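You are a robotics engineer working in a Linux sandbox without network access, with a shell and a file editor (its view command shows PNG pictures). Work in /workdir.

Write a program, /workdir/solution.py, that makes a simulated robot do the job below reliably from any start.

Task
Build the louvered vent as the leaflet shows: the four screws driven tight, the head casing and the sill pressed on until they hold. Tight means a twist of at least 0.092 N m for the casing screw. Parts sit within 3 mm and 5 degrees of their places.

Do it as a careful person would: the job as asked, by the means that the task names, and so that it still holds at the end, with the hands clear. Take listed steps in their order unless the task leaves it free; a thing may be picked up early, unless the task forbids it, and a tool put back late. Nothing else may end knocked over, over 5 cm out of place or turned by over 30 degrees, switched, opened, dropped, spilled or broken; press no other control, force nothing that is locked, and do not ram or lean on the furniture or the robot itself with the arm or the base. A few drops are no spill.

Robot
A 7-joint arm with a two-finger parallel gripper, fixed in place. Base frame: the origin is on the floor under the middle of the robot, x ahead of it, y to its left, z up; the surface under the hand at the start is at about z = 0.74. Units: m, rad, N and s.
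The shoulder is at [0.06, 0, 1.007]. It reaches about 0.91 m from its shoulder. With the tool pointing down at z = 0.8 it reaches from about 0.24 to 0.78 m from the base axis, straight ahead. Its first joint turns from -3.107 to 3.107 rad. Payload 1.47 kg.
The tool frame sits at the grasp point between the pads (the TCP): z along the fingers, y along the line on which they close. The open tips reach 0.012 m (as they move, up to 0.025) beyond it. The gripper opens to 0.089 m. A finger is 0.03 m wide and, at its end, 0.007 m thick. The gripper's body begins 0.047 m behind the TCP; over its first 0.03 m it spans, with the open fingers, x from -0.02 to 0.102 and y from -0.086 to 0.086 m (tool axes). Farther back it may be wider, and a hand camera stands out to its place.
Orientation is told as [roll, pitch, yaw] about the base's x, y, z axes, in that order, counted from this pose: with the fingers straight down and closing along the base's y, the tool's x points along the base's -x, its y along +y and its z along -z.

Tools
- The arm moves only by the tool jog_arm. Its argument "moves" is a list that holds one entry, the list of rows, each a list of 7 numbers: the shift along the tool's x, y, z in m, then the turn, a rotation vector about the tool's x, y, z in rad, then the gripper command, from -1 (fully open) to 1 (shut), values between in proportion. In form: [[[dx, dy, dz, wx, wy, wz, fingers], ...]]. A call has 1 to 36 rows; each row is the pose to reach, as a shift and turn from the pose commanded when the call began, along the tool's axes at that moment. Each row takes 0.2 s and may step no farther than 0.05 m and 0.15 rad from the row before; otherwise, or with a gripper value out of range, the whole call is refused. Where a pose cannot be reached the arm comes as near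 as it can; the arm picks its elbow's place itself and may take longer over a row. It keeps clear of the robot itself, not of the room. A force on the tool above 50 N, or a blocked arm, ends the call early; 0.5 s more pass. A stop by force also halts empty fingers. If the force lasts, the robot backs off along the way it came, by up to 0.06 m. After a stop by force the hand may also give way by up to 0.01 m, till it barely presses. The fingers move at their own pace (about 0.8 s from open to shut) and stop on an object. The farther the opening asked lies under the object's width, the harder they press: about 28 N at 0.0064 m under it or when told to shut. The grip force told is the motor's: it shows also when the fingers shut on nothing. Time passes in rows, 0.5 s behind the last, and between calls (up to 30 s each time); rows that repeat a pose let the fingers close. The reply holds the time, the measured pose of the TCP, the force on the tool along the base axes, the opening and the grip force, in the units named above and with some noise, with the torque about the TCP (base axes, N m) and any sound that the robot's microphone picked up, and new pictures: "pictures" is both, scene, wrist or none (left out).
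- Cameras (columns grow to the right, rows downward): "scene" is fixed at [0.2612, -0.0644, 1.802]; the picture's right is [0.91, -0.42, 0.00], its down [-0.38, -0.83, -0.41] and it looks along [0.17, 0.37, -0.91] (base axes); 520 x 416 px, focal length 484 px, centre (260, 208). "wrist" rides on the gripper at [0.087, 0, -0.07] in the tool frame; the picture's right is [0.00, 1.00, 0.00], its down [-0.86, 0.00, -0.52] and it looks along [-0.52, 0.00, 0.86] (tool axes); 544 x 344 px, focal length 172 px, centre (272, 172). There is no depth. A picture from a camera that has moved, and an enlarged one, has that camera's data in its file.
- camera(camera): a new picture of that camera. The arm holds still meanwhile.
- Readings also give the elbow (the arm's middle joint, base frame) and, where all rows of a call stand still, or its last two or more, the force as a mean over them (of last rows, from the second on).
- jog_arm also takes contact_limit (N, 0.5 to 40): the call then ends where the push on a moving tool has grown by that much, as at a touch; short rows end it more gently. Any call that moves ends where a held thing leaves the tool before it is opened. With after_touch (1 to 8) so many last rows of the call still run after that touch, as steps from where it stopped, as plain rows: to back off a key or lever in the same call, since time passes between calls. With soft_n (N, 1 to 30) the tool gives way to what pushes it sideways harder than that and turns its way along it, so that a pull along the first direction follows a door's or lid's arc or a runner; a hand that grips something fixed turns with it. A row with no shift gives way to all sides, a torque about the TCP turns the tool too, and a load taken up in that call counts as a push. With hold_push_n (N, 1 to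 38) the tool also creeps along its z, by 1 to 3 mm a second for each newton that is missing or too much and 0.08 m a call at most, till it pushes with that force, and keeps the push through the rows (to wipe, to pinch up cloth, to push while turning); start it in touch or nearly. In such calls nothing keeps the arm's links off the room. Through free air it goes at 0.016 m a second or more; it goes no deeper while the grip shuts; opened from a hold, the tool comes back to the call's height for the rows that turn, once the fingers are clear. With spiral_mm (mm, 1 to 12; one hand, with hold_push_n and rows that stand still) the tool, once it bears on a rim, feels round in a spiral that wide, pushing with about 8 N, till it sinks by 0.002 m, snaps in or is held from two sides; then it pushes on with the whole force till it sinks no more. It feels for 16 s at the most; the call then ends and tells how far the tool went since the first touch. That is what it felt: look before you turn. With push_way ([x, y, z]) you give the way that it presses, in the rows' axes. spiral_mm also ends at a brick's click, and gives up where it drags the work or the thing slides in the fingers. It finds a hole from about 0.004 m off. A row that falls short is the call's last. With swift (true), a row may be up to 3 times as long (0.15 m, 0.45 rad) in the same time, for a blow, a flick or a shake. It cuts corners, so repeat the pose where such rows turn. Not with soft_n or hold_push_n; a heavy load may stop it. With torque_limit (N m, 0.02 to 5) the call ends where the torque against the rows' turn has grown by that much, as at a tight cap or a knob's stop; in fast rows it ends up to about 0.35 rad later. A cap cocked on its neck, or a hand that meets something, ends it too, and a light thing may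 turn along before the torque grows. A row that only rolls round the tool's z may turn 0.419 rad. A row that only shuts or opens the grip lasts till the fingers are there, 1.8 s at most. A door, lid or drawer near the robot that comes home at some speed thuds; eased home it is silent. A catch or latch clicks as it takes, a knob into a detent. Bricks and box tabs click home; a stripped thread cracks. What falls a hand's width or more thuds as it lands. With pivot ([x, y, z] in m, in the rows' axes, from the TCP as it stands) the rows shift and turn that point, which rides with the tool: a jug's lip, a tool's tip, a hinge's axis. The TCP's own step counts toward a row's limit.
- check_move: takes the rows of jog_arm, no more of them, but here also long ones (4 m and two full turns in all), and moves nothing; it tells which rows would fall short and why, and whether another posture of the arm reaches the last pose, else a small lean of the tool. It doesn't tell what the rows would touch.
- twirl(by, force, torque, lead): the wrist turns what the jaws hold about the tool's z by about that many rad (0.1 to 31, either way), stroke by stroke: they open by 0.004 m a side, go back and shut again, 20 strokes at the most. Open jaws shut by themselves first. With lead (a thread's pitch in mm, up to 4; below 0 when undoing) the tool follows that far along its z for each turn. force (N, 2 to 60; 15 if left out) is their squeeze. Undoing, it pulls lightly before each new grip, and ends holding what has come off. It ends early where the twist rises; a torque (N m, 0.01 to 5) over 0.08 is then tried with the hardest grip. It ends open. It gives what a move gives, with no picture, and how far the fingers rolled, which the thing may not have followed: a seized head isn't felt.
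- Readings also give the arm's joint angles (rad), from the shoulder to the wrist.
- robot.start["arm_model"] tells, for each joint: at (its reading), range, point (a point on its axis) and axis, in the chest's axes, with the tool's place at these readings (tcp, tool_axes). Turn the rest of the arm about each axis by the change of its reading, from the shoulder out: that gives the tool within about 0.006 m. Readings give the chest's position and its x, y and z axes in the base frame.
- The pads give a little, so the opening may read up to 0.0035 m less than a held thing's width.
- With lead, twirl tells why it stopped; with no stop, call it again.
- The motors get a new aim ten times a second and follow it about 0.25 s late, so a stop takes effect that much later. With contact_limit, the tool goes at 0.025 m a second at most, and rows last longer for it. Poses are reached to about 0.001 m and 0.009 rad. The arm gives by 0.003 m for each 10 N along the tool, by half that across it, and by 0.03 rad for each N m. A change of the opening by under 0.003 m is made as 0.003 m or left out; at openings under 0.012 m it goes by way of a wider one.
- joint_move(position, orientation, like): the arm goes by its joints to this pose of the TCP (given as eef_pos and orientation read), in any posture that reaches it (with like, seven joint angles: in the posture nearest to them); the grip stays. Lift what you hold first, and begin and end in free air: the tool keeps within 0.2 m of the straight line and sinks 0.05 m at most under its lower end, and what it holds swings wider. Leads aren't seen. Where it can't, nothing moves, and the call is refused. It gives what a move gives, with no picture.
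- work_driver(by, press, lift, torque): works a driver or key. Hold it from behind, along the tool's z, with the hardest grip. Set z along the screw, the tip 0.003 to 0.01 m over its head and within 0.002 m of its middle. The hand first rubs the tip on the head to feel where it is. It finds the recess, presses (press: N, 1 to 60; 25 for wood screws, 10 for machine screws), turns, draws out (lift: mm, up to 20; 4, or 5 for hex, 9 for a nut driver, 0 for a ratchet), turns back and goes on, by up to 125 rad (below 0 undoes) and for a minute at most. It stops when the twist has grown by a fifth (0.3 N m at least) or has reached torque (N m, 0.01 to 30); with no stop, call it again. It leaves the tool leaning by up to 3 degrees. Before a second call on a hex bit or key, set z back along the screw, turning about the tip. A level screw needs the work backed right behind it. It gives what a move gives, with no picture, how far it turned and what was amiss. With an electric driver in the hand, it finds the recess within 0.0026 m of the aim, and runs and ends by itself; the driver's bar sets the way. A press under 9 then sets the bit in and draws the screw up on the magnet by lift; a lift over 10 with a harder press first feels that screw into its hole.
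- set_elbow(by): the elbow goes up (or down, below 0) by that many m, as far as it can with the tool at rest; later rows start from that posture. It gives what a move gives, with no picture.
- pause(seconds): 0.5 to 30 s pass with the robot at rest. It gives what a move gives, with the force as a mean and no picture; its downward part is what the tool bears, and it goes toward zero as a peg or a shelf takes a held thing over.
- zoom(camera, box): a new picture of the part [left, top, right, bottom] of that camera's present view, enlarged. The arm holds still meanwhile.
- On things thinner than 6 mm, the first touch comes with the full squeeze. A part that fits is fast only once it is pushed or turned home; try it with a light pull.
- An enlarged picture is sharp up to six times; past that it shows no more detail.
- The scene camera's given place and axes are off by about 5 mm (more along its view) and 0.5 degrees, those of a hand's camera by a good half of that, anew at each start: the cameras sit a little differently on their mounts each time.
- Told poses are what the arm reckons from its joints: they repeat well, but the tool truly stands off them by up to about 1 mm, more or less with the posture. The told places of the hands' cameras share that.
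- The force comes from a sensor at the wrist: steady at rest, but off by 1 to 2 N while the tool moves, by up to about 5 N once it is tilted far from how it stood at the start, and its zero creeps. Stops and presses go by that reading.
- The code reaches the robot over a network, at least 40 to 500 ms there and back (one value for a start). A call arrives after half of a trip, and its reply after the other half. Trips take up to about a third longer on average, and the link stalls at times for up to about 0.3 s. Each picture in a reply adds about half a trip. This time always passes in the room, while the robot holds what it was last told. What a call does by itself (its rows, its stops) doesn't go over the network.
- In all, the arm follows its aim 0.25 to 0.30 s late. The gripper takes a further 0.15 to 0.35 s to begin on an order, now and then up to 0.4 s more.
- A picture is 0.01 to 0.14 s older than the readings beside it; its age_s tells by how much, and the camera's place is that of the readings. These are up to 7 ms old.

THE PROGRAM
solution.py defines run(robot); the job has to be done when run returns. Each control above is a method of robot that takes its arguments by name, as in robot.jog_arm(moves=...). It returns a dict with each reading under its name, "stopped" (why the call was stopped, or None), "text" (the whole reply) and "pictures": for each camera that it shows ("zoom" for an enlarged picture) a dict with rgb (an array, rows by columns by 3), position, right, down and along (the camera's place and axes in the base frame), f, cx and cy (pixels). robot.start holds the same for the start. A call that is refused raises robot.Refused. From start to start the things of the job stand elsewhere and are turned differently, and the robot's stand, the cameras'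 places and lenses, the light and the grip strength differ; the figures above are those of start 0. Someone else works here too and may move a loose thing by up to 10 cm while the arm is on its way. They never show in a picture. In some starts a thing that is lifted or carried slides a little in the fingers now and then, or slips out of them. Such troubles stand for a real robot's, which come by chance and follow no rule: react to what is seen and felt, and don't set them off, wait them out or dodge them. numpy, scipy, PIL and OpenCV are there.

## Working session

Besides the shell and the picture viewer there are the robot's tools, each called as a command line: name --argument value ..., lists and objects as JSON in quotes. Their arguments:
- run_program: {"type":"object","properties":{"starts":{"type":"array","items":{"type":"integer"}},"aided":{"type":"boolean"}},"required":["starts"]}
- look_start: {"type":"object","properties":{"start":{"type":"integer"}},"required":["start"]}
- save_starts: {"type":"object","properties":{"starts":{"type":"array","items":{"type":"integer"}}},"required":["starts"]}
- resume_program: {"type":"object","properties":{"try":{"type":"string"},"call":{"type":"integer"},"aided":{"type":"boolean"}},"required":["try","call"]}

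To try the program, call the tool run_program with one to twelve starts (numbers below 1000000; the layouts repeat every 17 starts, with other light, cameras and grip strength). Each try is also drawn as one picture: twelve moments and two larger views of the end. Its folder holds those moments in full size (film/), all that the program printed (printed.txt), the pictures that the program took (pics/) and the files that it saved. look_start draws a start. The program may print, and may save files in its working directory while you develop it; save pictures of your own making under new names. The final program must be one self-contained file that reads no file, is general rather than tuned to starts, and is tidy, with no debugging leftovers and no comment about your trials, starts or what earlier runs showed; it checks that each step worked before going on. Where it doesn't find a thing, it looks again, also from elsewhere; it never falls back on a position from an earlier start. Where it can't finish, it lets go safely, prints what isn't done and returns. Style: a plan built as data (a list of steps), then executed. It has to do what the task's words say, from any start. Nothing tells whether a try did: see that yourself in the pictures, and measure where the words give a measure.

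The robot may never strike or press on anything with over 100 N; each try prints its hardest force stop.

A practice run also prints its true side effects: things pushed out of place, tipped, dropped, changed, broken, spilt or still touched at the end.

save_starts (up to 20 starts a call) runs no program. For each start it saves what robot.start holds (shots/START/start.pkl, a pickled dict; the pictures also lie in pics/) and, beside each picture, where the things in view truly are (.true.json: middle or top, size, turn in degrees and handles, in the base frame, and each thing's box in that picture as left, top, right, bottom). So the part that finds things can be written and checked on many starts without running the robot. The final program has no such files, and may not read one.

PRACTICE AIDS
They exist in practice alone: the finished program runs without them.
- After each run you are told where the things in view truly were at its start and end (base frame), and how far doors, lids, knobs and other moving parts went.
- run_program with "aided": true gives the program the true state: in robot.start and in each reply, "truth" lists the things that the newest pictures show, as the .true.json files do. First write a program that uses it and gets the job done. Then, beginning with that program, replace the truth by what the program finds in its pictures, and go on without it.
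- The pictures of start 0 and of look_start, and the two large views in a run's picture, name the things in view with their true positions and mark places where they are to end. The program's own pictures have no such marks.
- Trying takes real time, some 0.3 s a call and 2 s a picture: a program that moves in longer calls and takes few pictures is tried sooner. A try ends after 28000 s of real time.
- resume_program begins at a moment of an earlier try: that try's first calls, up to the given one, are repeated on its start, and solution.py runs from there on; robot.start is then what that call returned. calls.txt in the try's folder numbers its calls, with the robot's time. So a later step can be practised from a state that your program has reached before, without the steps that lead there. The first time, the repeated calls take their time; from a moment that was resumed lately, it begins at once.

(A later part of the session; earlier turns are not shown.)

```bash
cd /workdir/dev; cat p3_vision.py; cat mk.py wrap.py ed.py x_d.py
```

```text
# ---------------------------------------------------------------- pictures

def camera_of(picture):
    return Pose(picture["position"], np.column_stack([picture["right"], picture["down"], picture["along"]]))


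def tones(rgb):
    red, green, blue = np.log(cv2.GaussianBlur(rgb.astype(np.float32), (0, 0), 0.7) + 4).transpose(2, 0, 1)
    return np.dstack([red - green, blue - green, green])


def table_tone(rgb):
    """The commonest tone among the greenish pixels."""
    pixels = tones(rgb).reshape(-1, 3)
    pixels = pixels[(pixels[:, 0] < -0.02) & (pixels[:, 0] + pixels[:, 1] < -0.15) & (pixels[:, 2] > 3.8)]
    if len(pixels) < 2000:
        raise Trouble("the table is not in view")
    tone = np.median(pixels, 0)
    for _ in range(5):
        tone = np.median(pixels[np.linalg.norm(pixels[:, :2] - tone[:2], axis=1) < 0.06], 0)
    return tone


def nudge(pose, change):
    """A pose shifted along and turned about its own axes."""
    return pose @ Pose(change[:3], turn(change[3:]))


class View:
    """A picture, with the means to find things in it."""

    def __init__(self, picture, correction, table, hand=()):
        self.rgb, self.told = picture["rgb"], camera_of(picture)
        self.camera = self.told @ correction
        self.f, self.centre = picture["f"], np.array([picture["cx"], picture["cy"]]) - 0.5
        self.tones = tones(self.rgb) - np.float32(table)
        self.depth = np.full(self.rgb.shape[:2], 9.0, np.float32)
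        self.open = np.zeros(self.rgb.shape[:2], np.float32)
        self.open[4:-4, 4:-4] = 1
        for corners in hand:
            cv2.fillConvexPoly(self.open, cv2.convexHull(np.int32(self.project(corners))), 0)

    def project(self, points, camera=None):
        local = (camera or self.camera).local(points)
        return self.centre + self.f * local[..., :2] / np.maximum(local[..., 2:], 1e-3)

    def shows(self, points):
        """Which of the points lie in the picture, and not behind the hand or a known thing."""
        points = np.atleast_2d(points)
        pixels = self.project(points)[None]
        before = self.camera.local(points)[:, 2] < self.sample(self.depth, pixels)[0] + 3 * MM
        return before & (self.sample(self.open, pixels)[0] > 0.9)

    def pixel_size(self, points):
        return self.camera.local(points)[..., 2] / self.f

    def ray(self, pixel):
        """The way in which a pixel looks, per metre of depth."""
        return np.insert((pixel - self.centre) / self.f, 2, 1, axis=-1) @ self.camera.R.T

    def at_height(self, pixel, z):
        ray = self.ray(pixel)
        return self.camera.p + ray * (z - self.camera.p[2]) / ray[2]

    def likeness(self, material):
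        """How much each pixel looks like a material, from 0 to 1. A burnt-out colour is only a bound."""
        if material.startswith("not "):
            return 1 - self.likeness(material[4:])
        tone, hue, light = MATERIALS[material]
        off = (self.tones - np.float32(tone)) / np.float32([hue, hue, light])
        off[..., 0] = np.where(self.rgb[..., 0] > 243, np.maximum(off[..., 0], 0), off[..., 0])
        off[..., 1] = np.where(self.rgb[..., 1] > 243, np.minimum(off[..., 1], 0), off[..., 1])
        return np.exp(-0.5 * (off ** 2).sum(-1))

    @staticmethod
    def sample(image, pixels, border=cv2.BORDER_CONSTANT):
        return cv2.remap(image, pixels.astype(np.float32), None, cv2.INTER_LINEAR, borderMode=border)

    def flatten(self, image, middle, span, step):
        """An image as seen from straight above, on the level of a point, and the points of its cells."""
        ticks = np.arange(-int(span / step), int(span / step) + 1) * step
        points = middle + ticks[None, :, None] * X + ticks[:, None, None] * Y
        blur = 0.4 * step / max(self.pixel_size(middle), 1e-6)
        if 0.5 < blur < 10:
            image = cv2.GaussianBlur(image, (0, 0), blur)
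        return self.sample(image, self.project(points)), points

    def _flat_likeness(self, material, middle, span, step):
        """A likeness from above. "not ..." is anything but that material, "thin ..." its narrow stretches."""
        kind, _, name = material.rpartition(" ")
        flat = self.flatten(self.likeness(name), middle, span, step)[0]
        if kind == "thin":
            disc = cv2.getStructuringElement(cv2.MORPH_ELLIPSE, (2 * int(5 * MM / step) + 1,) * 2)
            return flat - cv2.morphologyEx(cv2.blur(flat, (3, 3)), cv2.MORPH_OPEN, disc)
        return -flat if kind == "not" else flat

    def search(self, faces, middle, span, step, count=1, spacing=0.03):
        """The best (score, pose) for a set of top faces that lie on the level of middle."""
        flats = [self._flat_likeness(material, middle + height * MM * Z, span, step)
                 for material, height, _, _ in faces]
        points = self.flatten(self.tones, middle, span, step)[1]
        radius = max(np.linalg.norm(np.vstack(outlines), axis=1).max() + margin * MM
                     for _, _, outlines, margin in faces)
        half = int(radius / step) + 2
        best, best_yaw = np.full(flats[0].shape, -9.0), np.zeros(flats[0].shape)
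        for yaw in np.linspace(0, 2 * np.pi, int(np.clip(3 * radius / step, 36, 120)), endpoint=False):
            score = 0
            for flat, (_, _, outlines, margin) in zip(flats, faces):
                inside = np.zeros((2 * half + 1, 2 * half + 1), np.uint8)
                for outline in outlines:
                    corners = outline @ turn(Z * yaw)[:2, :2].T / step + half
                    cv2.fillPoly(inside, [np.int32(corners * 16 + 0.5)], 1, shift=4)
                around = (cv2.distanceTransform(1 - inside, cv2.DIST_L2, 3) <= margin * MM / step) & (inside == 0)
                score = score + cv2.filter2D(flat, -1, np.float32(inside / inside.sum() - around / around.sum()),
                                             borderType=cv2.BORDER_CONSTANT) / len(faces)
            best_yaw[score > best] = yaw
            best = np.maximum(best, score)
        found = []
        for _ in range(count):
            cell = np.unravel_index(best.argmax(), best.shape)
            found.append((best[cell], Pose.flat(*points[cell], best_yaw[cell])))
            best[np.linalg.norm(points - points[cell], axis=-1) < spacing] = -9
        return found

    def _outline(self, part, pose):
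        """For each piece and hole: its material, points on its outline, and the way out of the material."""
        rims = [(*piece, 1) for piece in part.pieces] + [(*hole, -1) for hole in part.holes]
        pixels = [self.project(pose @ corners) for _, corners, _ in rims]
        hulls = [cv2.convexHull(np.float32(p), returnPoints=False).ravel() for p in pixels]
        for i, (material, corners, side) in enumerate(rims):
            points, normals = [], []
            for a, b in zip(hulls[i], np.roll(hulls[i], -1)):
                way = pixels[i][b] - pixels[i][a]
                length = np.linalg.norm(way)
                count = int(np.clip(length / 5, 1, 300))
                points.append(corners[a] + np.outer((np.arange(count) + 0.5) / count, corners[b] - corners[a]))
                normals.append(np.tile(side * np.array([way[1], -way[0]]) / max(length, 1e-9), (count, 1)))
            points, normals = np.vstack(points), np.vstack(normals)
            keep = self.shows(pose @ points)
            for j, (other, _) in enumerate(part.pieces):
                if j != i and side > 0 and (other == material or j > i):
                    rim = np.float32(pixels[j][hulls[j]])
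                    keep &= [cv2.pointPolygonTest(rim, tuple(p), True) < -1 for p in self.project(pose @ points)]
            if keep.any():
                yield material, points[keep], normals[keep]

    def _falls(self, likeness, pixels, normals, reach):
        """Where the likeness falls most along each normal (px), and by how much."""
        ticks = np.arange(-reach - 4, reach + 5)
        profile = self.sample(likeness, pixels[:, None] + ticks[:, None] * normals[:, None], cv2.BORDER_REPLICATE)
        fall = ndimage.correlate1d(profile, [0.2, 0.4, 0.4, 0, -0.4, -0.4, -0.2], axis=1)[:, 3:-3]
        ticks, rows = ticks[3:-3], np.arange(len(fall))
        peak = 1 + (fall * (1 - 0.3 * (ticks / reach) ** 2))[:, 1:-1].argmax(1)
        left, middle, right = (fall[rows, peak + k] for k in (-1, 0, 1))
        between = np.clip(0.5 * (right - left) / np.maximum(2 * middle - left - right, 1e-3), -1, 1)
        return ticks[peak] + between, middle

    def edges(self, part, pose, within):
        """For points on a part's outline: their normals, where their edges show, the pixel size, the contrast."""
        for material, points, normals in self._outline(part, pose):
            pixels, scale = self.project(pose @ points), self.pixel_size(pose @ points)
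            offsets, falls = self._falls(self.likeness(material), pixels, normals,
                                         int(np.clip(max(within, MM) / np.median(scale), 3, 60)))
            yield points, normals, pixels + offsets[:, None] * normals, scale, falls

    def fit(self, part, pose, play, reach):
        return fit_outline([self], part, pose, play, reach)

    def hole(self, place, diameter, reach):
        """The pixel of a dark round hole in a level face, near a place; None if there is none."""
        step, radius = diameter / 24, 12
        flat, points = self.flatten(np.exp(self.tones[..., 2]), place, reach + diameter, step)
        ticks = np.arange(-2 * radius, 2 * radius + 1)
        apart = np.hypot(ticks[None], ticks[:, None])
        inner, outer = apart < 0.75 * radius, (apart > 1.2 * radius) & (apart < 1.6 * radius)
        rim = cv2.erode(cv2.blur(flat, (5, 5)), np.uint8(outer))
        contrast = rim - cv2.filter2D(flat, -1, np.float32(inner / inner.sum()))
        contrast = contrast[2 * radius:-2 * radius, 2 * radius:-2 * radius]
        row, column = np.unravel_index(contrast.argmax(), contrast.shape)
        window = np.s_[row:row + len(ticks), column:column + len(ticks)]
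        bright, dark = np.median(flat[window][outer]), np.median(flat[window][inner])
        if contrast.max() < 0.2 * bright or dark >= 0.65 * bright:
            return None
        weight = np.clip(2 * (bright - flat[window]) / (bright - dark) - 0.5, 0, 1) * (apart < 1.4 * radius)
        if not 0.6 < weight.sum() / (np.pi * radius ** 2) < 1.35:
            return None
        return self.project(np.tensordot(weight, points[window], 2) / weight.sum())

    def point(self, side, place, *reaches):
        """The tip of an upright pointed bar on the level of a place, and how clearly it shows.

        side: the bar's outline, by height above the tip and half width.
        reaches: how far from the place to search, along the line of sight and across it.
        """
        sight = place - self.camera.p
        step, way = 0.2 * MM, unit(sight * (1, 1, 0))
        side = side * (sight @ way, -sight[2]) / (-sight[2] - side[:, :1])
        half = int(side.max() / step) + 1
        along, across = (np.arange(-int(reach / step) - half, int(reach / step) + half + 1) * step for reach in reaches)
        points = place + along[:, None, None] * way + across[None, :, None] * np.cross(Z, way)
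        flat = np.exp(self.sample(self.tones[..., 2], self.project(points), cv2.BORDER_REPLICATE))
        slope = np.clip(np.gradient(flat, axis=1) / (0.05 * np.percentile(flat, 80)), -1, 1)
        scores = []
        for sign, start in product((1, -1), range(len(side) - 1)):
            line = np.zeros((2 * half + 1, 2 * half + 1), np.float32)
            cv2.line(line, *np.int32(side[start:start + 2, ::-1] * (sign, 1) / step + half + 0.5), 1, 2)
            scores.append(cv2.filter2D(sign * slope, -1, line / line.sum()))
        score = (np.mean(scores, 0) + np.min(scores, 0))[half:-half, half:-half].ravel() / 2
        points = points[half:-half, half:-half].reshape(-1, 3)
        score *= self.shows(points)
        best = np.argmax(score - 5 * np.linalg.norm(points - place, axis=1))
        return points[best], score[best]


def fit_outline(views, part, pose, play, reach):
    """Fit a part's outline, found within reach (m). play: how far it may be off in each of six ways.

    The outline may show a little swollen or shrunk. Gives the pose, and the share that was found
    of those stretches of the outline that tell the worst seen way.
    """
    play = np.array(play, float)
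    free = np.flatnonzero(play)
    amounts, start = np.zeros(len(free) + 1), pose

    def posed(amounts):
        change = np.zeros(6)
        change[free] = amounts[:-1] * play[free]
        return nudge(start, change)

    def misses(amounts):
        trial = posed(amounts)
        pixels = np.vstack([view.project(trial @ points) for view, (points, *_) in found])
        return (((pixels - targets) * normals).sum(1) + 0.5 * amounts[-1]) * scale / slack

    for within in (reach, 0.7 * reach, 0.4 * reach, 0.2 * reach, 0):
        found = [(view, edges) for view in views for edges in view.edges(part, pose, within)]
        if not found:
            return start, 0.0
        _, normals, targets, scale, falls = map(np.concatenate, zip(*(edges for _, edges in found)))
        slack = np.maximum(np.maximum(0.3 * within, 0.3 * MM), 0.7 * scale)
        weight = np.clip(falls / 0.3 - 0.3, 0, 1)
        amounts = least_squares(lambda a: np.r_[misses(a) * weight, a], amounts, loss="cauchy").x
        pose = posed(amounts)
    met = (np.abs(misses(amounts)) < 2.5) & (falls > 0.2)
    telling = [((misses(amounts + 0.01 * way) - misses(amounts)) / 0.01) ** 2 for way in np.eye(len(amounts))[:-1]]
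    return pose, min(say @ met / (say.sum() + 1) for say in telling)


class Lookout:
    """Finds a bar-shaped part in any pose, from several views of it among known things."""

    WAYS = 8

    def __init__(self, views, part, room, alike):
        """alike: how the names of the known things of the part's colour begin."""
        self.views, self.part, self.maps = views, part, []
        for view in views:
            view.depth = room.depths(view, "")
            twins = cv2.dilate(np.uint8(room.depths(view, alike) < view.depth + MM), np.ones((5, 5), np.uint8))
            self.maps.append(self._evidence(view, twins))
            view.open *= 1 - twins
        self.spots, self.axes, self.areas = [], [], []
        for axis in range(3):
            ticks = [np.linspace(-half, half, 3 + 2 * int(half / 0.007))[1::2] for half in part.half]
            ticks[axis] = [part.half[axis]]
            face = np.stack(np.meshgrid(*ticks), -1).reshape(-1, 3)
            self.spots += list(face)
            self.axes += [axis] * len(face)
            self.areas += [part.half.prod() / part.half[axis] / len(face)] * len(face)
        self.spots, self.areas = np.float32(self.spots), np.float32(self.areas) / sum(self.areas)
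        rim = [(part.half * (np.roll((along, side, -side), axis)), np.eye(3)[axis]) for axis in range(3) for side in (1, -1)
< truncated lines 274-322 >
...     barred tells at which of some places the part's middle cannot be.
        """
        random = np.random.default_rng()
        centres = spot + random.uniform((-span, -span, 0), (span, span, 0.09), (30000, 3))
        turns = Rotation.from_quat(random.normal(size=(30000, 4))).as_matrix()
        best = np.argsort(barred(centres) - self.scores(centres, turns))[:500]
        centres = np.array([*centres[best], *(pose @ self.part.middle for pose in guesses)])
        turns = np.array([*turns[best], *(pose.R for pose in guesses)])
        arms = np.linalg.norm(self.part.half * (1 - np.eye(3)), axis=1)
        for count, step in zip(np.geomspace(len(centres), 8, 45).astype(int), np.geomspace(0.015, 0.0005, 45)):
            change = random.normal(size=(len(centres), 16, 6)) * (random.random((len(centres), 16, 6)) < 0.6) * step
            change[:, 0] = 0
            spins = Rotation.from_rotvec(change[..., 3:].reshape(-1, 3) / arms).as_matrix().reshape(-1, 16, 3, 3)
            centres, turns = centres[:, None] + change[..., :3], turns[:, None] @ spins
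            places = centres.reshape(-1, 3)
            scores = (self.scores(places, turns.reshape(-1, 3, 3)) - barred(places)).reshape(-1, 16)
            rows = np.argsort(-scores.max(1))[:count]
            centres, turns = centres[rows, scores[rows].argmax(1)], turns[rows, scores[rows].argmax(1)]
        return Pose(centres[0], turns[0]) @ Pose(-self.part.middle), scores.max()


class Eye:
    """The camera on the hand."""

    def __init__(self, arm):
        self.arm = arm
        picture = arm.robot.start["pictures"]["wrist"]
        self.mount = arm.tool.inv() @ camera_of(picture)
        self.f, self.centre = picture["f"], np.array([picture["cx"], picture["cy"]])
        self.size = np.array(picture["rgb"].shape[1::-1])
        self.correction, self.table = Pose(), None

    def _view(self, picture):
        hand = [self.arm.tool @ corners for corners in hand_blocks(self.arm.gap)]
        return View(picture, self.correction, self.table, hand)

    def whole(self):
        picture = self.arm.robot.camera(camera="wrist")["pictures"]["wrist"]
        if self.table is None:
            self.table = table_tone(picture["rgb"][:self.size[1] // 2])
        return self._view(picture)

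    def look(self, points, margin=0.01):
        """A picture of some points and a margin round them, as large as it can be."""
        local = (self.arm.tool @ self.mount @ self.correction).local(np.atleast_2d(points))
        depth = np.maximum(local[:, 2:], 0.02)
        pixels, rim = self.centre + self.f * local[:, :2] / depth, self.f * margin / depth
        low, high = np.clip((pixels - rim).min(0), 0, self.size), np.clip((pixels + rim).max(0), 0, self.size)
        half = self.size / 2 * np.clip(((high - low) / self.size).max(), 1 / 6, 0.999)
        middle = np.clip((low + high) / 2, half, self.size - half)
        box = [float(edge) for edge in (*(middle - half), *(middle + half))]
        return self._view(self.arm.robot.zoom(camera="wrist", box=box)["pictures"]["zoom"])

    def aimed(self, target, yaw, slant, distance):
        """The tool's pose for seeing a target, clear of the fingers; the sight slants toward the yaw."""
        sight = np.sin(slant) * heading(yaw) - np.cos(slant) * Z
        axes = axes_from(sight, np.cross(heading(yaw), Z)) @ turn(-8 * DEG * X)
        return Pose(target - distance * sight, axes) @ self.mount.inv()

    @staticmethod
    def locate(sightings, frame):
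        """The frame's pose on the table from (view, hole, pixel) sightings, and the worst miss."""
        def misses(values):
            pose = nudge(frame, np.r_[values[:2], 0, 0, 0, values[2]])
            return np.concatenate([(view.project(pose @ hole) - pixel) * view.pixel_size(frame @ hole) / MM
                                   for view, hole, pixel in sightings])

        answer = least_squares(misses, np.zeros(3), x_scale=0.005)
        return nudge(frame, np.r_[answer.x[:2], 0, 0, 0, answer.x[2]]), np.abs(answer.fun).max() * MM

    def calibrate(self, sightings, frame):
        """Find the camera's true mounting and the frame's pose from (view, hole, pixel) sightings."""
        play = np.array([4 * MM] * 3 + [0.006] * 3)

        def unpack(values):
            shift = np.r_[values[6:9], 0, 0, values[9]]
            return nudge(Pose(), values[:6]), nudge(frame, shift)

        def misses(values):
            correction, pose = unpack(values)
            return np.concatenate([(view.project(pose @ hole, view.told @ correction) - pixel)
                                   * view.pixel_size(frame @ hole) / (0.3 * MM)
                                   for view, hole, pixel in sightings] + [values[:6] / play])

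        answer = least_squares(misses, np.zeros(10), loss="soft_l1", x_scale=0.005)
        self.correction, pose = unpack(answer.x)
        return pose, 0.3 * MM * np.median(np.abs(answer.fun[:-6]))
"""mk.py [final] | [stop=STEP] [from=RUNDIR:STEP]"""
import sys,pickle,glob
src=''.join(open(f).read() for f in sorted(glob.glob('/workdir/dev/p[0-9]_*.py')))
a=dict((x.split('=',1)+[''])[:2] for x in sys.argv[1:])
if 'final' in a:
    import re; src=re.sub(r'(?m)^ *(note\(|LOG\.append\().*\n','',src)
else:
    src+=open('/workdir/dev/wrap.py').read()
    res=None
    if 'from' in a:
        d,what,*stp=a['from'].split(':'); d=glob.glob(f'/workdir/runs/{d}*')[0]
        n,state=pickle.load(open(d+'/log.pkl','rb'))[1][what]; res=pickle.dumps(((stp or [what])[0],n,state)); print('resume',d,'call',n)
    src+=f'STOP={a.get("stop")!r}\nRESUME={res!r}\n'
    if 'extra' in a: src+=open(a['extra']).read()
open('/workdir/solution.py','w').write(src); compile(src,'s','exec')


# ======== debug wrapper (not part of the final program)
import pickle, time, copyreg, os
np.set_printoptions(precision=1, suppress=True, linewidth=200)
LOG=[]; TXT=[]; STATE={}
def note(*a):
    TXT.append(f'[{Proxy.n}] '+' '.join(str(x) for x in a))
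_print=print
def print(*a):
    a=[str(x)[:90] for x in a]
    if 'job' in STATE: SAVED[f'@{Proxy.n}']=(Proxy.n,flat_state(STATE['job']))
    note('PRINT',*a); _print(f'[{Proxy.n}]',*a)
class Proxy:
    n=0; last=None; truth=None
    def __init__(s,r): s._r=r; s.start=r.start; s.Refused=r.Refused
    def __getattr__(s,name):
        f=getattr(s._r,name)
        def call(**k):
            r=f(**k); Proxy.n+=1; Proxy.last=r
            if name in('zoom','camera'): Proxy.truth=r.get('truth')
            else:
                heard=[l for l in r['text'].split('\n') if l.startswith('heard')]
                if r.get('stopped') or heard or 'hold_push_n' in k or STATE.get('verbose'): note('   ',name,{a:b for a,b in k.items() if a not in('moves','push_way')},'stop:',(r.get('stopped') or '').replace('the force on the tool changed by as much as was asked; the commanded pose now lies on the row\'s line, as far along as the tool got','touch'),heard,'F',r.get('force'),'M',r.get('moment'),'gap',r.get('finger_gap'),'z',r['eef_pos'][2])
            return r
        return call
def PP(p): return (p.p,p.R)
def vinfo(v): return dict(n=v.n,cam=PP(v.camera),told=PP(v.told),table=v.table_,hand=v.hand_,truth=v.truth)
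_vi=View.__init__
def vi(s,picture,correction,table,hand=()):
    _vi(s,picture,correction,table,hand); s.n=Proxy.n; s.table_=table; s.hand_=hand; s.truth=Proxy.truth
    LOG.append(dict(kind='view',step=STATE.get('what'),**vinfo(s)))
View.__init__=vi
def uv(p):
    j=STATE['job']; return ((j.frame.local(p) if j.frame else p)*1000)
_fit=View.fit
def fit(s,part,pose,play,reach):
    out,share=_fit(s,part,pose,play,reach); d=pose.inv()@out
    note('   fit',part.name,'share %.2f'%share,'at',uv(out.p),'d',d.p*1000,np.degrees(turn_of(d.R)))
    LOG.append(dict(kind='fit',step=STATE.get('what'),part=part.name,pose=PP(pose),out=PP(out),play=play,reach=reach,share=share,held=STATE['job'].part is part,**vinfo(s)))
    return out,share
View.fit=fit
_search=View.search
def search(s,faces,middle,span,step,count=1,spacing=0.03):
    r=_search(s,faces,middle,span,step,count,spacing)
    note('   search',faces[0][0],[('%.2f'%a,*np.round(uv(p.p)[:2]).astype(int).tolist()) for a,p in r])
    LOG.append(dict(kind='search',step=STATE.get('what'),faces=faces,middle=middle,span=span,stepsize=step,found=[(a,PP(p)) for a,p in r],**vinfo(s)))
    return r
View.search=search
_hole=View.hole
def hole(s,place,diameter,reach):
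    r=_hole(s,place,diameter,reach)
    note('   hole',None if r is None else uv(s.at_height(r,place[2])))
    LOG.append(dict(kind='hole',step=STATE.get('what'),place=place,diameter=diameter,reach=reach,pixel=r,**vinfo(s)))
    return r
View.hole=hole
_cal=Eye.calibrate
def cal(s,*a):
    r=_cal(s,*a); note('   cal',s.correction.p*1000,np.degrees(turn_of(s.correction.R))*10,'frame',r[0].p*1000,'%.2f'%np.degrees(r[0].yaw),'miss %.2f'%(r[1]*1000)); return r
Eye.calibrate=cal
_follow=Arm.follow
def follow(s,poses,*a,**k):
    r=_follow(s,poses,*a,**k)
    if r and 'contact_limit' not in k and 'hold_push_n' not in k:
        note('   FOLLOW',r,'q',np.round(s.q*100),'want',np.round(s.model.posture(poses[-1])*100) if s.model.posture(poses[-1]) is not None else None,'off',s.tool.gap_to(poses[-1]),s.reply['text'][:200].replace('\n',' | '))
    return r
Arm.follow=follow
_unwind=Arm.unwind
def unwind(s):
    q=s.q; t=s.reply.get('t'); _unwind(s); note('   UNWIND',q,s.q,'took',s.reply['t']-(t or 0))
Arm.unwind=unwind
_feel=Worker.feel
def feel(s,goal,*a,**k):
    r=_feel(s,goal,*a,**k); note('   feel short %.1f'%(r*1000),'tcp',uv(s.arm.tool.p),'q',s.arm.q); return r
Worker.feel=feel
_shut=Worker.shut_on
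def shut(s,part,*a):
    r=_shut(s,part,*a); note('   shut',part.name,r,'%.1f'%(s.arm.gap*1000),'tool z',np.round(s.frame.R.T@s.arm.tool.z*100)); return r
Worker.shut_on=shut
def held_truth(s,tag):
    LOG.append(dict(kind='held',tag=tag,n=Proxy.n,part=s.part.name,tool=PP(s.arm.tool),hold=PP(s.hold),step=STATE.get('what'),gap=s.arm.gap))
    pose=s.arm.tool@s.hold; c=pose@((s.part.bulk.min(0)+s.part.bulk.max(0))/2)
    ts=[t for t in Proxy.truth or [] if s.part.name.split()[-1].replace('screw','casing screw') in t['name'] and 'centre' in t]
    if ts:
        t=min(ts,key=lambda t:np.linalg.norm(c-t['centre']))
        if np.linalg.norm(c-t['centre'])<0.06: note('   TRUTH',tag,s.part.name,'d(tool)',s.arm.tool.R.T@(t['centre']-c)*1000,'tilt',t.get('tilt'),'exp %.0f'%np.degrees(np.arccos(min(1,pose.z[2]))),'dyaw %.0f'%((t['yaw']-np.degrees(pose.yaw)+45)%90-45),'gap %.1f'%(s.arm.gap*1000))
_travel=Worker.travel
def travel(s,goal):
    _travel(s,goal)
    if s.part and AIDED(): s.eye.look(s.arm.tool@s.hold@s.part.corners,0.02); held_truth(s,'refit')
Worker.travel=travel
def AIDED(): return 'truth' in STATE['robot'].start
_shut2=Worker.shut_on
def shut2(s,part,*a):
    r=_shut2(s,part,*a)
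    if r and AIDED(): s.eye.look(s.arm.tool@s.hold@part.corners,6*MM); held_truth(s,'shut')
    return r
Worker.shut_on=shut2
PARTS={k:v for k,v in list(globals().items()) if isinstance(v,Part)}
class Pk(pickle.Pickler):
    def persistent_id(s,o):
        for k,v in PARTS.items():
            if o is v: return k
        if isinstance(o,Proxy): return 'robot'
        if isinstance(o,type) and o.__name__ in globals() and o.__module__==Pose.__module__: return o.__name__
        if isinstance(o,View): return 'none'
class Un(pickle.Unpickler):
    def persistent_load(s,k): return STATE['robot'] if k=='robot' else None if k=='none' else globals()[k]
def flat_state(o):
    if isinstance(o,Part): return ('#part',[k for k,v in PARTS.items() if v is o][0])
    if isinstance(o,Proxy): return ('#robot',)
    if isinstance(o,View): return None
    if type(o).__name__ in ('Pose','Arm','Eye','Room','Job','Kinematics'):
        return ('#obj',type(o).__name__,{k:flat_state(v) for k,v in o.__dict__.items() if not(type(o).__name__=='Eye' and k=='arm') and k!='reply'})
    if isinstance(o,defaultdict): return ('#dd',[(flat_state(k),flat_state(v)) for k,v in o.items()])
    if type(o).__name__=='Ground': return None
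    if isinstance(o,dict): return ('#dict',[(flat_state(k),flat_state(v)) for k,v in o.items()])
    if isinstance(o,list): return [flat_state(v) for v in o]
    if isinstance(o,tuple): return ('#tuple',[flat_state(v) for v in o])
    return o
def unflat(o):
    if isinstance(o,list): return [unflat(v) for v in o]
    if isinstance(o,tuple):
        if o[0]=='#part': return PARTS[o[1]]
        if o[0]=='#robot': return STATE['robot']
        if o[0]=='#dd': return defaultdict(list,{unflat(k):unflat(v) for k,v in o[1]})
        if o[0]=='#dict': return {unflat(k):unflat(v) for k,v in o[1]}
        if o[0]=='#tuple': return tuple(unflat(v) for v in o[1])
        x=object.__new__(globals()[o[1]]); x.__dict__.update({k:unflat(v) for k,v in o[2].items()}); return x
    return o
SAVED={}
_carry=carry_out
def carry_out(job,step):
    STATE['job']=job; STATE['what']=step[0]
    SAVED[step[0]]=(Proxy.n,flat_state(job))
    note('==',step[0],'t',job.arm.reply.get('t'))
    if step[0]==STOP: raise SystemExit
    return _carry(job,step)
_run=run
def run(robot):
    global PLAN,Job
    robot=STATE['robot']=Proxy(robot)
    if RESUME:
        what,n,state=pickle.loads(RESUME); Proxy.n=n
        job=unflat(state); job.eye.arm=job.arm; job.arm.reply={'text':''}; job.arm.__dict__.setdefault('sounds',[])
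        PLAN=PLAN[[s[0] for s in PLAN].index(what):]
        cls=Job; job.room.put('frame',job.frame,*FRAME_BOXES)
        for k,v in EXTRA.items(): job.__dict__.setdefault(k,v)
        cls.__new__=lambda c,*a:job; cls.__init__=lambda s,*a:None
    try: _run(robot)
    except SystemExit: print('exit')
    finally:
        open('log.txt','w').write('\n'.join(TXT)+'\n'); pickle.dump((LOG,SAVED),open('log.pkl','wb'))
EXTRA={'source':None,'astray':{},'tried':[],'driver_yaw':None}
def sub(f,a,b):
    f={'1':'p1_core.py','2':'p2_parts.py','3':'p3_vision.py','4':'p4_room.py','5':'p5_job.py'}.get(str(f),f); f='/workdir/dev/'+f
    s=open(f).read(); assert s.count(a)==1,(f,s.count(a),a); open(f,'w').write(s.replace(a,b))
def between(f,a,b,new):
    f={'1':'p1_core.py','2':'p2_parts.py','3':'p3_vision.py','4':'p4_room.py','5':'p5_job.py'}.get(str(f),f); f='/workdir/dev/'+f
    s=open(f).read(); assert s.count(a)==1,(f,s.count(a),a); i=s.index(a); k=s.index(b,i+1) if b else len(s); open(f,'w').write(s[:i]+new+s[k:])
# deliberate drops for practice: DROPS maps a step's name to the share of the way at which to let go
import random
_tv=Worker.travel
def tv(s,goal):
    f=DROPS.get(STATE['what'])
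    if s.part and f is not None:
        del DROPS[STATE['what']]
        way=s._way_to(goal)+[goal]
        if f>1: way+=[goal+(f-1)*0.1*DOWN_GROOVE@s.frame.R.T if s.part is SLAT else goal-(f-1)*0.1*Z]
        if f: s.arm.glide(way[:int(min(f,1)*len(way))+1])
        g=s.arm.gap; s.arm.set_gap(g+0.0045); s.arm.rest(0.7); s.arm.set_gap(0); note('DROPPED',STATE['what'],f,uv(s.arm.tool@s.hold.p)); s.check_hold()
    _tv(s,goal)
Worker.travel=tv
```

```bash
cd /workdir/dev; ls /workdir/runs | tail -20; cat v.sh; ./v.sh 066_start61 "== set the sill on" 90 | cut -c1-260
```

```text
061_start46
061_start49
061_start50
062_start42
063_start42
064_start37
065_start37
066_start51
066_start52
066_start53
066_start54
066_start55
066_start56
066_start57
066_start58
066_start59
066_start60
066_start61
066_start62
067_start61
#!/bin/bash
# v.sh RUN [from-pattern] [lines]: compact view of a run's log
f=$(ls -d /workdir/runs/$1* | awk '{print length, $0}' | sort -n | head -1 | cut -d' ' -f2)/log.txt
sed -n "/${2:-==}/,\$p" $f | sed -E "s/ +/ /g; s/stopped in row [0-9]+: //; s/jog_arm //; s/'//g; s/\[ /[/g; s/ \]/]/g; s/\. / /g; s/\.\]/]/g; s/ q \[.*//" | grep -v "${X:-contact_limit}" | cut -c1-${W:-130} | head -${3:-60}
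[534] == set the sill on t 909.6
[537] search dark [(0.57, 359, -125), (0.47, 357, -156)]
[539] search dark [(0.59, 359, -125), (0.50, 357, -156), (0.45, 362, -93)]
[540] fit sill share 0.93 at [360.2 -125.5 0] d [-0.8 -0.8 0] [0 0 2.2]
[540] fit sill share 0.93 at [360.2 -125.5 0] d [0.8 0.8 0] [0 0 2.2]
[544] fit sill share 0.87 at [359.8 -125.3 0] d [0.1 0.4 0] [0 0 0]
[546] feel short 0.0 tcp [357.4 -175.7 34.6]
[547] shut sill True 22.8 tool z [-0 -0 -100]
[552] feel short 5.6 tcp [-155.4 50.7 88.2]
[556] {hold_push_n: 10, spiral_mm: 4} stop: [] F [-8.6, 3.2, 5.6] M [0.15, 0.02, -1.02] gap 0.0244 z 0.8307
[556] SPIRAL 3.9060334395284446 [2.2 0.6 3.9]
[558] FOLLOW fell short
[558] == press the sill t 967.1
[562] feel short 4.6 tcp [-156.2 0.8 102.6]
[563] {hold_push_n: 24} stop: [heard: snap] F [-6.1, -11.3, 24.4] M [-0.29, 0.13, 0.01] gap 0.0 z 0.8434
[563] press 0.0005740714467412124 24
[564] FOLLOW fell short
[564] == set the head casing on t 976.7
[567] search cream [(0.62, 249, -124), (0.21, 264, -84)]
[569] search cream [(0.58, 249, -124), (0.18, 147, -65), (0.18, 290, -16)]
[570] fit head casing share 0.93 at [248.1 -123.3 0] d [-0.7 -1.4 0] [0 0 0.6]
[570] fit head casing share 0.32 at [248.9 -123.2 0] d [1.1 0.6 0] [0 0 0.5]
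[574] fit head casing share 0.92 at [248 -122.8 0] d [-0.5 -0.3 0] [0 0 -0]
[576] feel short 0.2 tcp [251.1 -114.9 26.4]
[577] shut head casing True 41.6 tool z [-0 0 -100]
[581] feel short 15.3 tcp [165 8.7 89.7]
[587] feel short 9.3 tcp [165.2 2.2 89.7]
[590] feel short 10.0 tcp [164.4 8.5 89.7]
[595] {hold_push_n: 10, spiral_mm: 4} stop: it sank and bears again, or is held from two sides; the commanded pose is now the meas
[595] SPIRAL 2.4043753922817768 [3.2 -2.3 2.4]
[597] == press the head casing t 1020.7
[600] feel short -0.0 tcp [156.2 -0.2 101]
[601] {hold_push_n: 24} stop: [] F [-2.9, -2.0, 5.2] M [0.08, -0.01, 0.03] gap 0.0 z 0.8163
[602] {hold_push_n: 28} stop: [] F [-13.7, -7.3, 28.6] M [-0.11, 0.28, 0.04] gap 0.0 z 0.8162
[603] {hold_push_n: 32} stop: [] F [-14.6, -8.9, 32.0] M [-0.13, 0.29, 0.04] gap 0.0 z 0.8162
[604] {hold_push_n: 36} stop: [] F [-16.4, -9.6, 35.2] M [-0.21, 0.33, 0.04] gap 0.0 z 0.8162
[604] press -0.004025759843425811 36
[605] FOLLOW fell short
[605] PRINT press the head casing: the head casing did not snap home
[609] feel short 0.3 tcp [156 0.7 101.3]
[610] {hold_push_n: 24} stop: [] F [-1.2, -1.0, 3.6] M [0.01, 0.03, 0.02] gap 0.0 z 0.8165
[611] {hold_push_n: 28} stop: [] F [-15.2, -8.8, 29.6] M [-0.18, 0.43, -0.01] gap 0.0 z 0.8164
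[612] {hold_push_n: 32} stop: [] F [-16.6, -9.7, 33.0] M [-0.22, 0.5, 0.0] gap 0.0 z 0.8164
[613] {hold_push_n: 36} stop: [] F [-18.5, -10.6, 36.1] M [-0.23, 0.52, 0.0] gap 0.0 z 0.8164
[613] press -0.0037307966726778286 36
[614] FOLLOW fell short
[614] PRINT press the head casing: the head casing did not snap home
[618] feel short 0.2 tcp [156.3 0.2 101.2]
[619] {hold_push_n: 24} stop: [] F [-2.9, -2.2, 4.7] M [0.08, -0.03, 0.03] gap 0.0 z 0.8164
[620] {hold_push_n: 28} stop: [] F [-13.6, -8.1, 28.5] M [-0.04, 0.25, 0.02] gap 0.0 z 0.8163
[621] {hold_push_n: 32} stop: [] F [-15.3, -8.8, 32.0] M [-0.1, 0.3, 0.01] gap 0.0 z 0.8163
[622] {hold_push_n: 36} stop: [] F [-17.2, -9.9, 35.1] M [-0.12, 0.32, 0.02] gap 0.0 z 0.8163
[622] press -0.0038211540172096463 36
[623] FOLLOW fell short
[623] PRINT press the head casing: the head casing did not snap home
[627] feel short 0.8 tcp [156.2 -0.6 101.8]
[628] {hold_push_n: 24} stop: [] F [-2.4, -2.1, 4.1] M [0.13, 0.01, 0.02] gap 0.0 z 0.8164
[629] {hold_push_n: 28} stop: [] F [-13.8, -7.9, 28.8] M [-0.04, 0.31, 0.01] gap 0.0 z 0.8163
[630] {hold_push_n: 32} stop: [] F [-15.6, -8.9, 32.0] M [-0.05, 0.32, 0.02] gap 0.0 z 0.8163
[631] {hold_push_n: 36} stop: [] F [-17.4, -9.7, 35.6] M [-0.1, 0.36, 0.02] gap 0.0 z 0.8163
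[631] press -0.003230204340292888 36
[632] FOLLOW fell short
[632] PRINT press the head casing: the head casing did not snap home
[636] feel short 0.3 tcp [155.8 0.6 101.3]
[637] {hold_push_n: 24} stop: [] F [-1.6, -1.6, 3.9] M [0.13, 0.0, 0.02] gap 0.0 z 0.8164
[638] {hold_push_n: 28} stop: [] F [-15.2, -9.0, 29.4] M [-0.1, 0.37, 0.01] gap 0.0 z 0.8164
[639] {hold_push_n: 32} stop: [] F [-16.0, -9.5, 31.3] M [-0.13, 0.4, 0.01] gap 0.0 z 0.8164
[640] {hold_push_n: 36} stop: [] F [-18.3, -10.6, 36.0] M [-0.18, 0.45, 0.01] gap 0.0 z 0.8163
[640] press -0.0037254470405307214 36
[641] FOLLOW fell short
[641] PRINT press the head casing: the head casing did not snap home
[645] feel short 0.3 tcp [156.4 0.6 101.3]
[646] {hold_push_n: 24} stop: [] F [-1.9, -1.7, 3.9] M [0.09, 0.02, 0.02] gap 0.0 z 0.8164
[647] {hold_push_n: 28} stop: [] F [-15.0, -8.9, 29.5] M [-0.09, 0.37, 0.03] gap 0.0 z 0.8163
[648] {hold_push_n: 32} stop: [] F [-16.5, -9.9, 32.8] M [-0.11, 0.44, 0.01] gap 0.0 z 0.8163
[649] {hold_push_n: 36} stop: [] F [-17.5, -11.1, 35.7] M [-0.17, 0.42, 0.02] gap 0.0 z 0.8162
[649] press -0.003718248012348722 36
[650] FOLLOW fell short
[650] PRINT press the head casing: the head casing did not snap home
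[654] feel short 0.6 tcp [156 0.2 101.6]
[655] {hold_push_n: 24} stop: [] F [-1.7, -1.6, 3.7] M [0.09, -0.01, 0.01] gap 0.0 z 0.8164
[656] {hold_push_n: 28} stop: [] F [-15.3, -9.2, 29.9] M [-0.08, 0.32, 0.02] gap 0.0 z 0.8164
[657] {hold_push_n: 32} stop: [] F [-14.0, -8.3, 30.5] M [-0.11, 0.38, 0.0] gap 0.0 z 0.8164
[658] {hold_push_n: 36} stop: [] F [-16.8, -9.4, 35.4] M [-0.18, 0.41, 0.0] gap 0.0 z 0.8163
[658] press -0.0034348966897240875 36
[659] FOLLOW fell short
[659] PRINT press the head casing: the head casing did not snap home
[663] feel short -0.1 tcp [156.3 -0.1 100.9]
[664] {hold_push_n: 24} stop: [] F [-1.5, -1.5, 4.5] M [0.08, 0.03, 0.01] gap 0.0 z 0.8163
[665] {hold_push_n: 28} stop: [] F [-15.4, -9.1, 30.1] M [-0.08, 0.33, 0.01] gap 0.0 z 0.8163
```

```bash
cd /workdir/dev; sed -n 270,325p p3_vision.py; ./v.sh 067 "== sill" 70 | cut -c1-240
```

```text
            self.axes += [axis] * len(face)
            self.areas += [part.half.prod() / part.half[axis] / len(face)] * len(face)
        self.spots, self.areas = np.float32(self.spots), np.float32(self.areas) / sum(self.areas)
        rim = [(part.half * (np.roll((along, side, -side), axis)), np.eye(3)[axis]) for axis in range(3) for side in (1, -1)
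               for along in np.linspace(-1, 1, 1 + 2 * int(part.half[axis] / 0.006))[1::2]]
        self.rim, self.runs = np.float32(rim).transpose(1, 0, 2)

    def _evidence(self, view, twins):
        """How much each pixel speaks for the part, and how near it is to an unexplained edge of each direction."""
        like = np.clip(3 * sum(view.likeness(material) for material, _ in self.part.pieces) - 0.3, 0, 1)
        bends = np.abs(cv2.Laplacian(1 / view.depth, -1))
        due = cv2.dilate(np.uint8(bends > 2e-3), np.ones((5, 5), np.uint8))
        slopes = [np.int16(100 * cv2.Sobel(view.tones, -1, *order)) for order in ((1, 0), (0, 1))]
        edges = cv2.Canny(*slopes, 20, 40, L2gradient=True) > 0
        plain = 1 - cv2.dilate(np.uint8(edges), np.ones((7, 7), np.uint8))
        steps = cv2.dilate(np.uint8(bends > 0.05), np.ones((3, 3), np.uint8))
        gain = 2 * like - 2 + np.where(twins, steps * plain, 1)
        edges &= (due == 0) & (cv2.dilate(like, np.ones((5, 5), np.uint8)) > 0.5)
        across, down = (np.float32(slope) for slope in slopes)
        angle = np.arctan2((2 * across * down).sum(-1), (across ** 2 - down ** 2).sum(-1))
        near = []
        for way in range(self.WAYS):
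            along = edges & (np.cos(angle - 2 * np.pi * way / self.WAYS) < -0.8)
            near.append(np.exp(-cv2.distanceTransform(np.uint8(~along), cv2.DIST_L2, 3) / 4) * view.open)
        return np.float32(gain * view.open), np.vstack(near)

    def scores(self, centres, turns):
        """How well each of many poses of the part's middle accounts for the pictures."""
        total = 0
        for view, (gain, near) in zip(self.views, self.maps):
            eye = np.einsum("pi,pij->pj", view.camera.p - centres, turns)
            into = (view.camera.R.T @ turns).transpose(0, 2, 1)

            def shown(points):
                local = points * np.sign(eye)[:, None] @ into + view.camera.local(centres)[:, None]
                pixels = view.centre + view.f * local[..., :2] / local[..., 2:]
                return local, pixels, local[..., 2] < view.sample(view.depth, pixels) + 3 * MM

            local, pixels, seen = shown(self.spots)
            facing = np.abs(eye / np.linalg.norm(eye, axis=1, keepdims=True))[:, self.axes]
            total += (view.sample(gain, pixels) * seen * facing * (0.3 / local[..., 2]) ** 2) @ self.areas
            local, pixels, seen = shown(self.rim)
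            runs = self.runs @ into
            runs = runs[..., :2] - runs[..., 2:] * local[..., :2] / local[..., 2:]
            ways = np.round(np.arctan2(runs[..., 1], runs[..., 0]) / np.pi * self.WAYS) % self.WAYS
            pixels[..., 1] += ways * len(gain)
            total += (view.sample(near, pixels) * seen * np.linalg.norm(runs, axis=-1)).mean(1)
        return total / len(self.views)

    def find(self, spot, span, barred, guesses=()):
        """The best pose within a span of a spot on the table, and its score. Some guesses are tried too.

        barred tells at which of some places the part's middle cannot be.
        """
        random = np.random.default_rng()
        centres = spot + random.uniform((-span, -span, 0), (span, span, 0.09), (30000, 3))
[534] == sill t None
[537] search dark [(0.56, 359, -125), (0.47, 357, -156)]
[539] search dark [(0.60, 359, -125), (0.50, 357, -156), (0.45, 362, -93)]
[540] fit sill share 1.00 at [360 -125.1 0] d [-0.5 -0.6 0] [0 0 -1]
[540] fit sill share 1.00 at [360 -125.1 0] d [0.5 0.6 0] [0 0 -1]
[544] fit sill share 0.54 at [359.8 -125.2 0] d [-0.1 0.1 0] [0 0 -0.1]
[546] feel short 0.1 tcp [357.5 -175.7 34.7]
[547] shut sill True 22.8 tool z [0 0 -100]
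[552] feel short 9.6 tcp [-155.6 50 92.3]
[560] {hold_push_n: 10, spiral_mm: 4} stop: [] F [-6.1, -0.6, 7.2] M [0.06, -0.12, -1.09] gap 0.024 z 0.8302
[560] SPIRAL 3.3042628582333755 [-0.2 -1.1 3.3]
[561] {hold_push_n: 24} stop: [] F [-10.4, -6.9, 23.2] M [-0.25, -0.08, -1.05] gap 0.024 z 0.83
[562] {hold_push_n: 30} stop: [] F [-11.6, -8.9, 30.0] M [-0.37, -0.17, -1.03] gap 0.0244 z 0.8297
[563] FOLLOW fell short
[565] feel short 9.6 tcp [-156.4 44.5 98.1]
[568] feel short 9.0 tcp [-154.6 50.2 97.2]
[574] {hold_push_n: 24} stop: [] F [-5.2, -8.8, 21.4] M [-0.41, 0.02, -0.03] gap 0.0228 z 0.8302
[575] {hold_push_n: 30} stop: [] F [-9.1, -12.8, 30.2] M [-0.56, -0.07, -0.08] gap 0.0228 z 0.8301
[576] FOLLOW fell short
[578] feel short 2.0 tcp [-155.7 46.2 90.2]
[579] {hold_push_n: 24} stop: [] F [-1.7, -3.9, 21.9] M [-0.38, 0.31, 0.03] gap 0.0228 z 0.8315
[580] {hold_push_n: 30} stop: [] F [-3.6, -6.6, 30.9] M [-0.48, -0.14, -0.02] gap 0.0228 z 0.8301
[581] FOLLOW fell short
[583] feel short 0.1 tcp [-155.6 53.2 88.2]
[584] {hold_push_n: 24} stop: [] F [-5.1, -7.3, 22.4] M [-0.28, -0.33, -0.15] gap 0.0228 z 0.8302
[585] {hold_push_n: 30} stop: [] F [-7.5, -10.9, 28.9] M [-0.43, -0.39, -0.15] gap 0.0228 z 0.8301
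[586] FOLLOW fell short
[587] PRINT sill: the sill does not go onto its pegs
[591] feel short 0.2 tcp [-155.9 50.6 88.4]
[592] {hold_push_n: 24} stop: [] F [-6.0, -10.0, 22.7] M [-0.35, -0.25, -0.2] gap 0.0228 z 0.8301
[593] {hold_push_n: 30} stop: [] F [-7.7, -13.3, 30.3] M [-0.45, -0.34, -0.26] gap 0.0228 z 0.83
[594] FOLLOW fell short
[596] feel short -0.8 tcp [-158.6 43.3 93.4]
[599] feel short 4.9 tcp [-155.6 50 88.3]
[603] {hold_push_n: 10, spiral_mm: 4} stop: [] F [1.9, 1.4, 3.6] M [0.06, -0.03, 0.02] gap 0.0228 z 0.8303
[603] SPIRAL 2.6987004450538254 [-5.3 -0.8 2.7]
[604] {hold_push_n: 24} stop: [] F [-2.5, -6.1, 22.2] M [-0.21, 0.0, -0.01] gap 0.0232 z 0.8293
[605] {hold_push_n: 30} stop: [] F [-3.2, -6.6, 26.6] M [-0.15, -0.14, -0.06] gap 0.0228 z 0.8222
[606] FOLLOW fell short
[608] feel short 5.1 tcp [-156.5 46.8 88.5]
[613] {hold_push_n: 10, spiral_mm: 4} stop: it sank and bears again, or is held from two sides; the commanded pose is now the meas
[613] SPIRAL -4.301299554946181 [-6.9 -1.1 -4.3]
[614] {hold_push_n: 24} stop: [] F [-3.0, -5.5, 21.6] M [-0.15, -0.14, -0.05] gap 0.0232 z 0.8215
[615] {hold_push_n: 30} stop: [] F [-4.5, -9.1, 29.1] M [-0.25, -0.27, -0.15] gap 0.0232 z 0.8198
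[616] FOLLOW fell short
[618] feel short 5.1 tcp [-155 53.2 88.4]
[622] {hold_push_n: 10, spiral_mm: 4} stop: it sank and bears again, or is held from two sides; the commanded pose is now the meas
[622] SPIRAL -7.801299554946239 [-6.1 -2.8 -7.8]
[623] {hold_push_n: 24} stop: [] F [-9.1, -14.0, 24.7] M [-0.41, -0.09, -0.29] gap 0.0228 z 0.8194
[624] {hold_push_n: 30} stop: [] F [-10.8, -16.7, 28.9] M [-0.45, -0.13, -0.36] gap 0.0228 z 0.8193
[625] FOLLOW fell short
[626] PRINT sill: the sill does not go onto its pegs
[630] feel short 4.8 tcp [-156.1 50.7 88.2]
[634] {hold_push_n: 10, spiral_mm: 4} stop: it sank and bears again, or is held from two sides; the commanded pose is now the meas
[634] SPIRAL -8.201299554946196 [-7.1 0.4 -8.2]
[635] {hold_push_n: 24} stop: [] F [-7.0, -12.5, 23.9] M [-0.33, -0.11, -0.23] gap 0.0228 z 0.8192
[636] {hold_push_n: 30} stop: [] F [-8.9, -15.0, 28.5] M [-0.39, -0.2, -0.31] gap 0.0228 z 0.8191
[637] FOLLOW fell short
[639] feel short 0.6 tcp [-158.9 43.5 90]
[642] feel short 8.3 tcp [-156 51.6 88.3]
[646] {hold_push_n: 10, spiral_mm: 4} stop: it sank and bears again, or is held from two sides; the commanded pose is now the meas
[646] SPIRAL -4.5993744010004445 [-7 0.4 -4.6]
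[647] {hold_push_n: 24} stop: [] F [-6.9, -12.3, 24.3] M [-0.36, -0.13, -0.25] gap 0.0228 z 0.819
[648] {hold_push_n: 30} stop: [] F [-8.8, -15.0, 28.9] M [-0.4, -0.25, -0.34] gap 0.0228 z 0.8189
[649] FOLLOW fell short
[651] feel short 8.5 tcp [-155.3 47 88.5]
[656] {hold_push_n: 10, spiral_mm: 4} stop: it sank and bears again, or is held from two sides; the commanded pose is now the meas
[656] SPIRAL -4.1993744010004885 [-7.1 0.2 -4.2]
[657] {hold_push_n: 24} stop: [] F [-4.2, -7.1, 23.1] M [-0.12, -0.15, -0.1] gap 0.0232 z 0.8185
[658] {hold_push_n: 30} stop: [] F [-6.5, -10.4, 29.2] M [-0.13, -0.27, -0.18] gap 0.0232 z 0.8178
```

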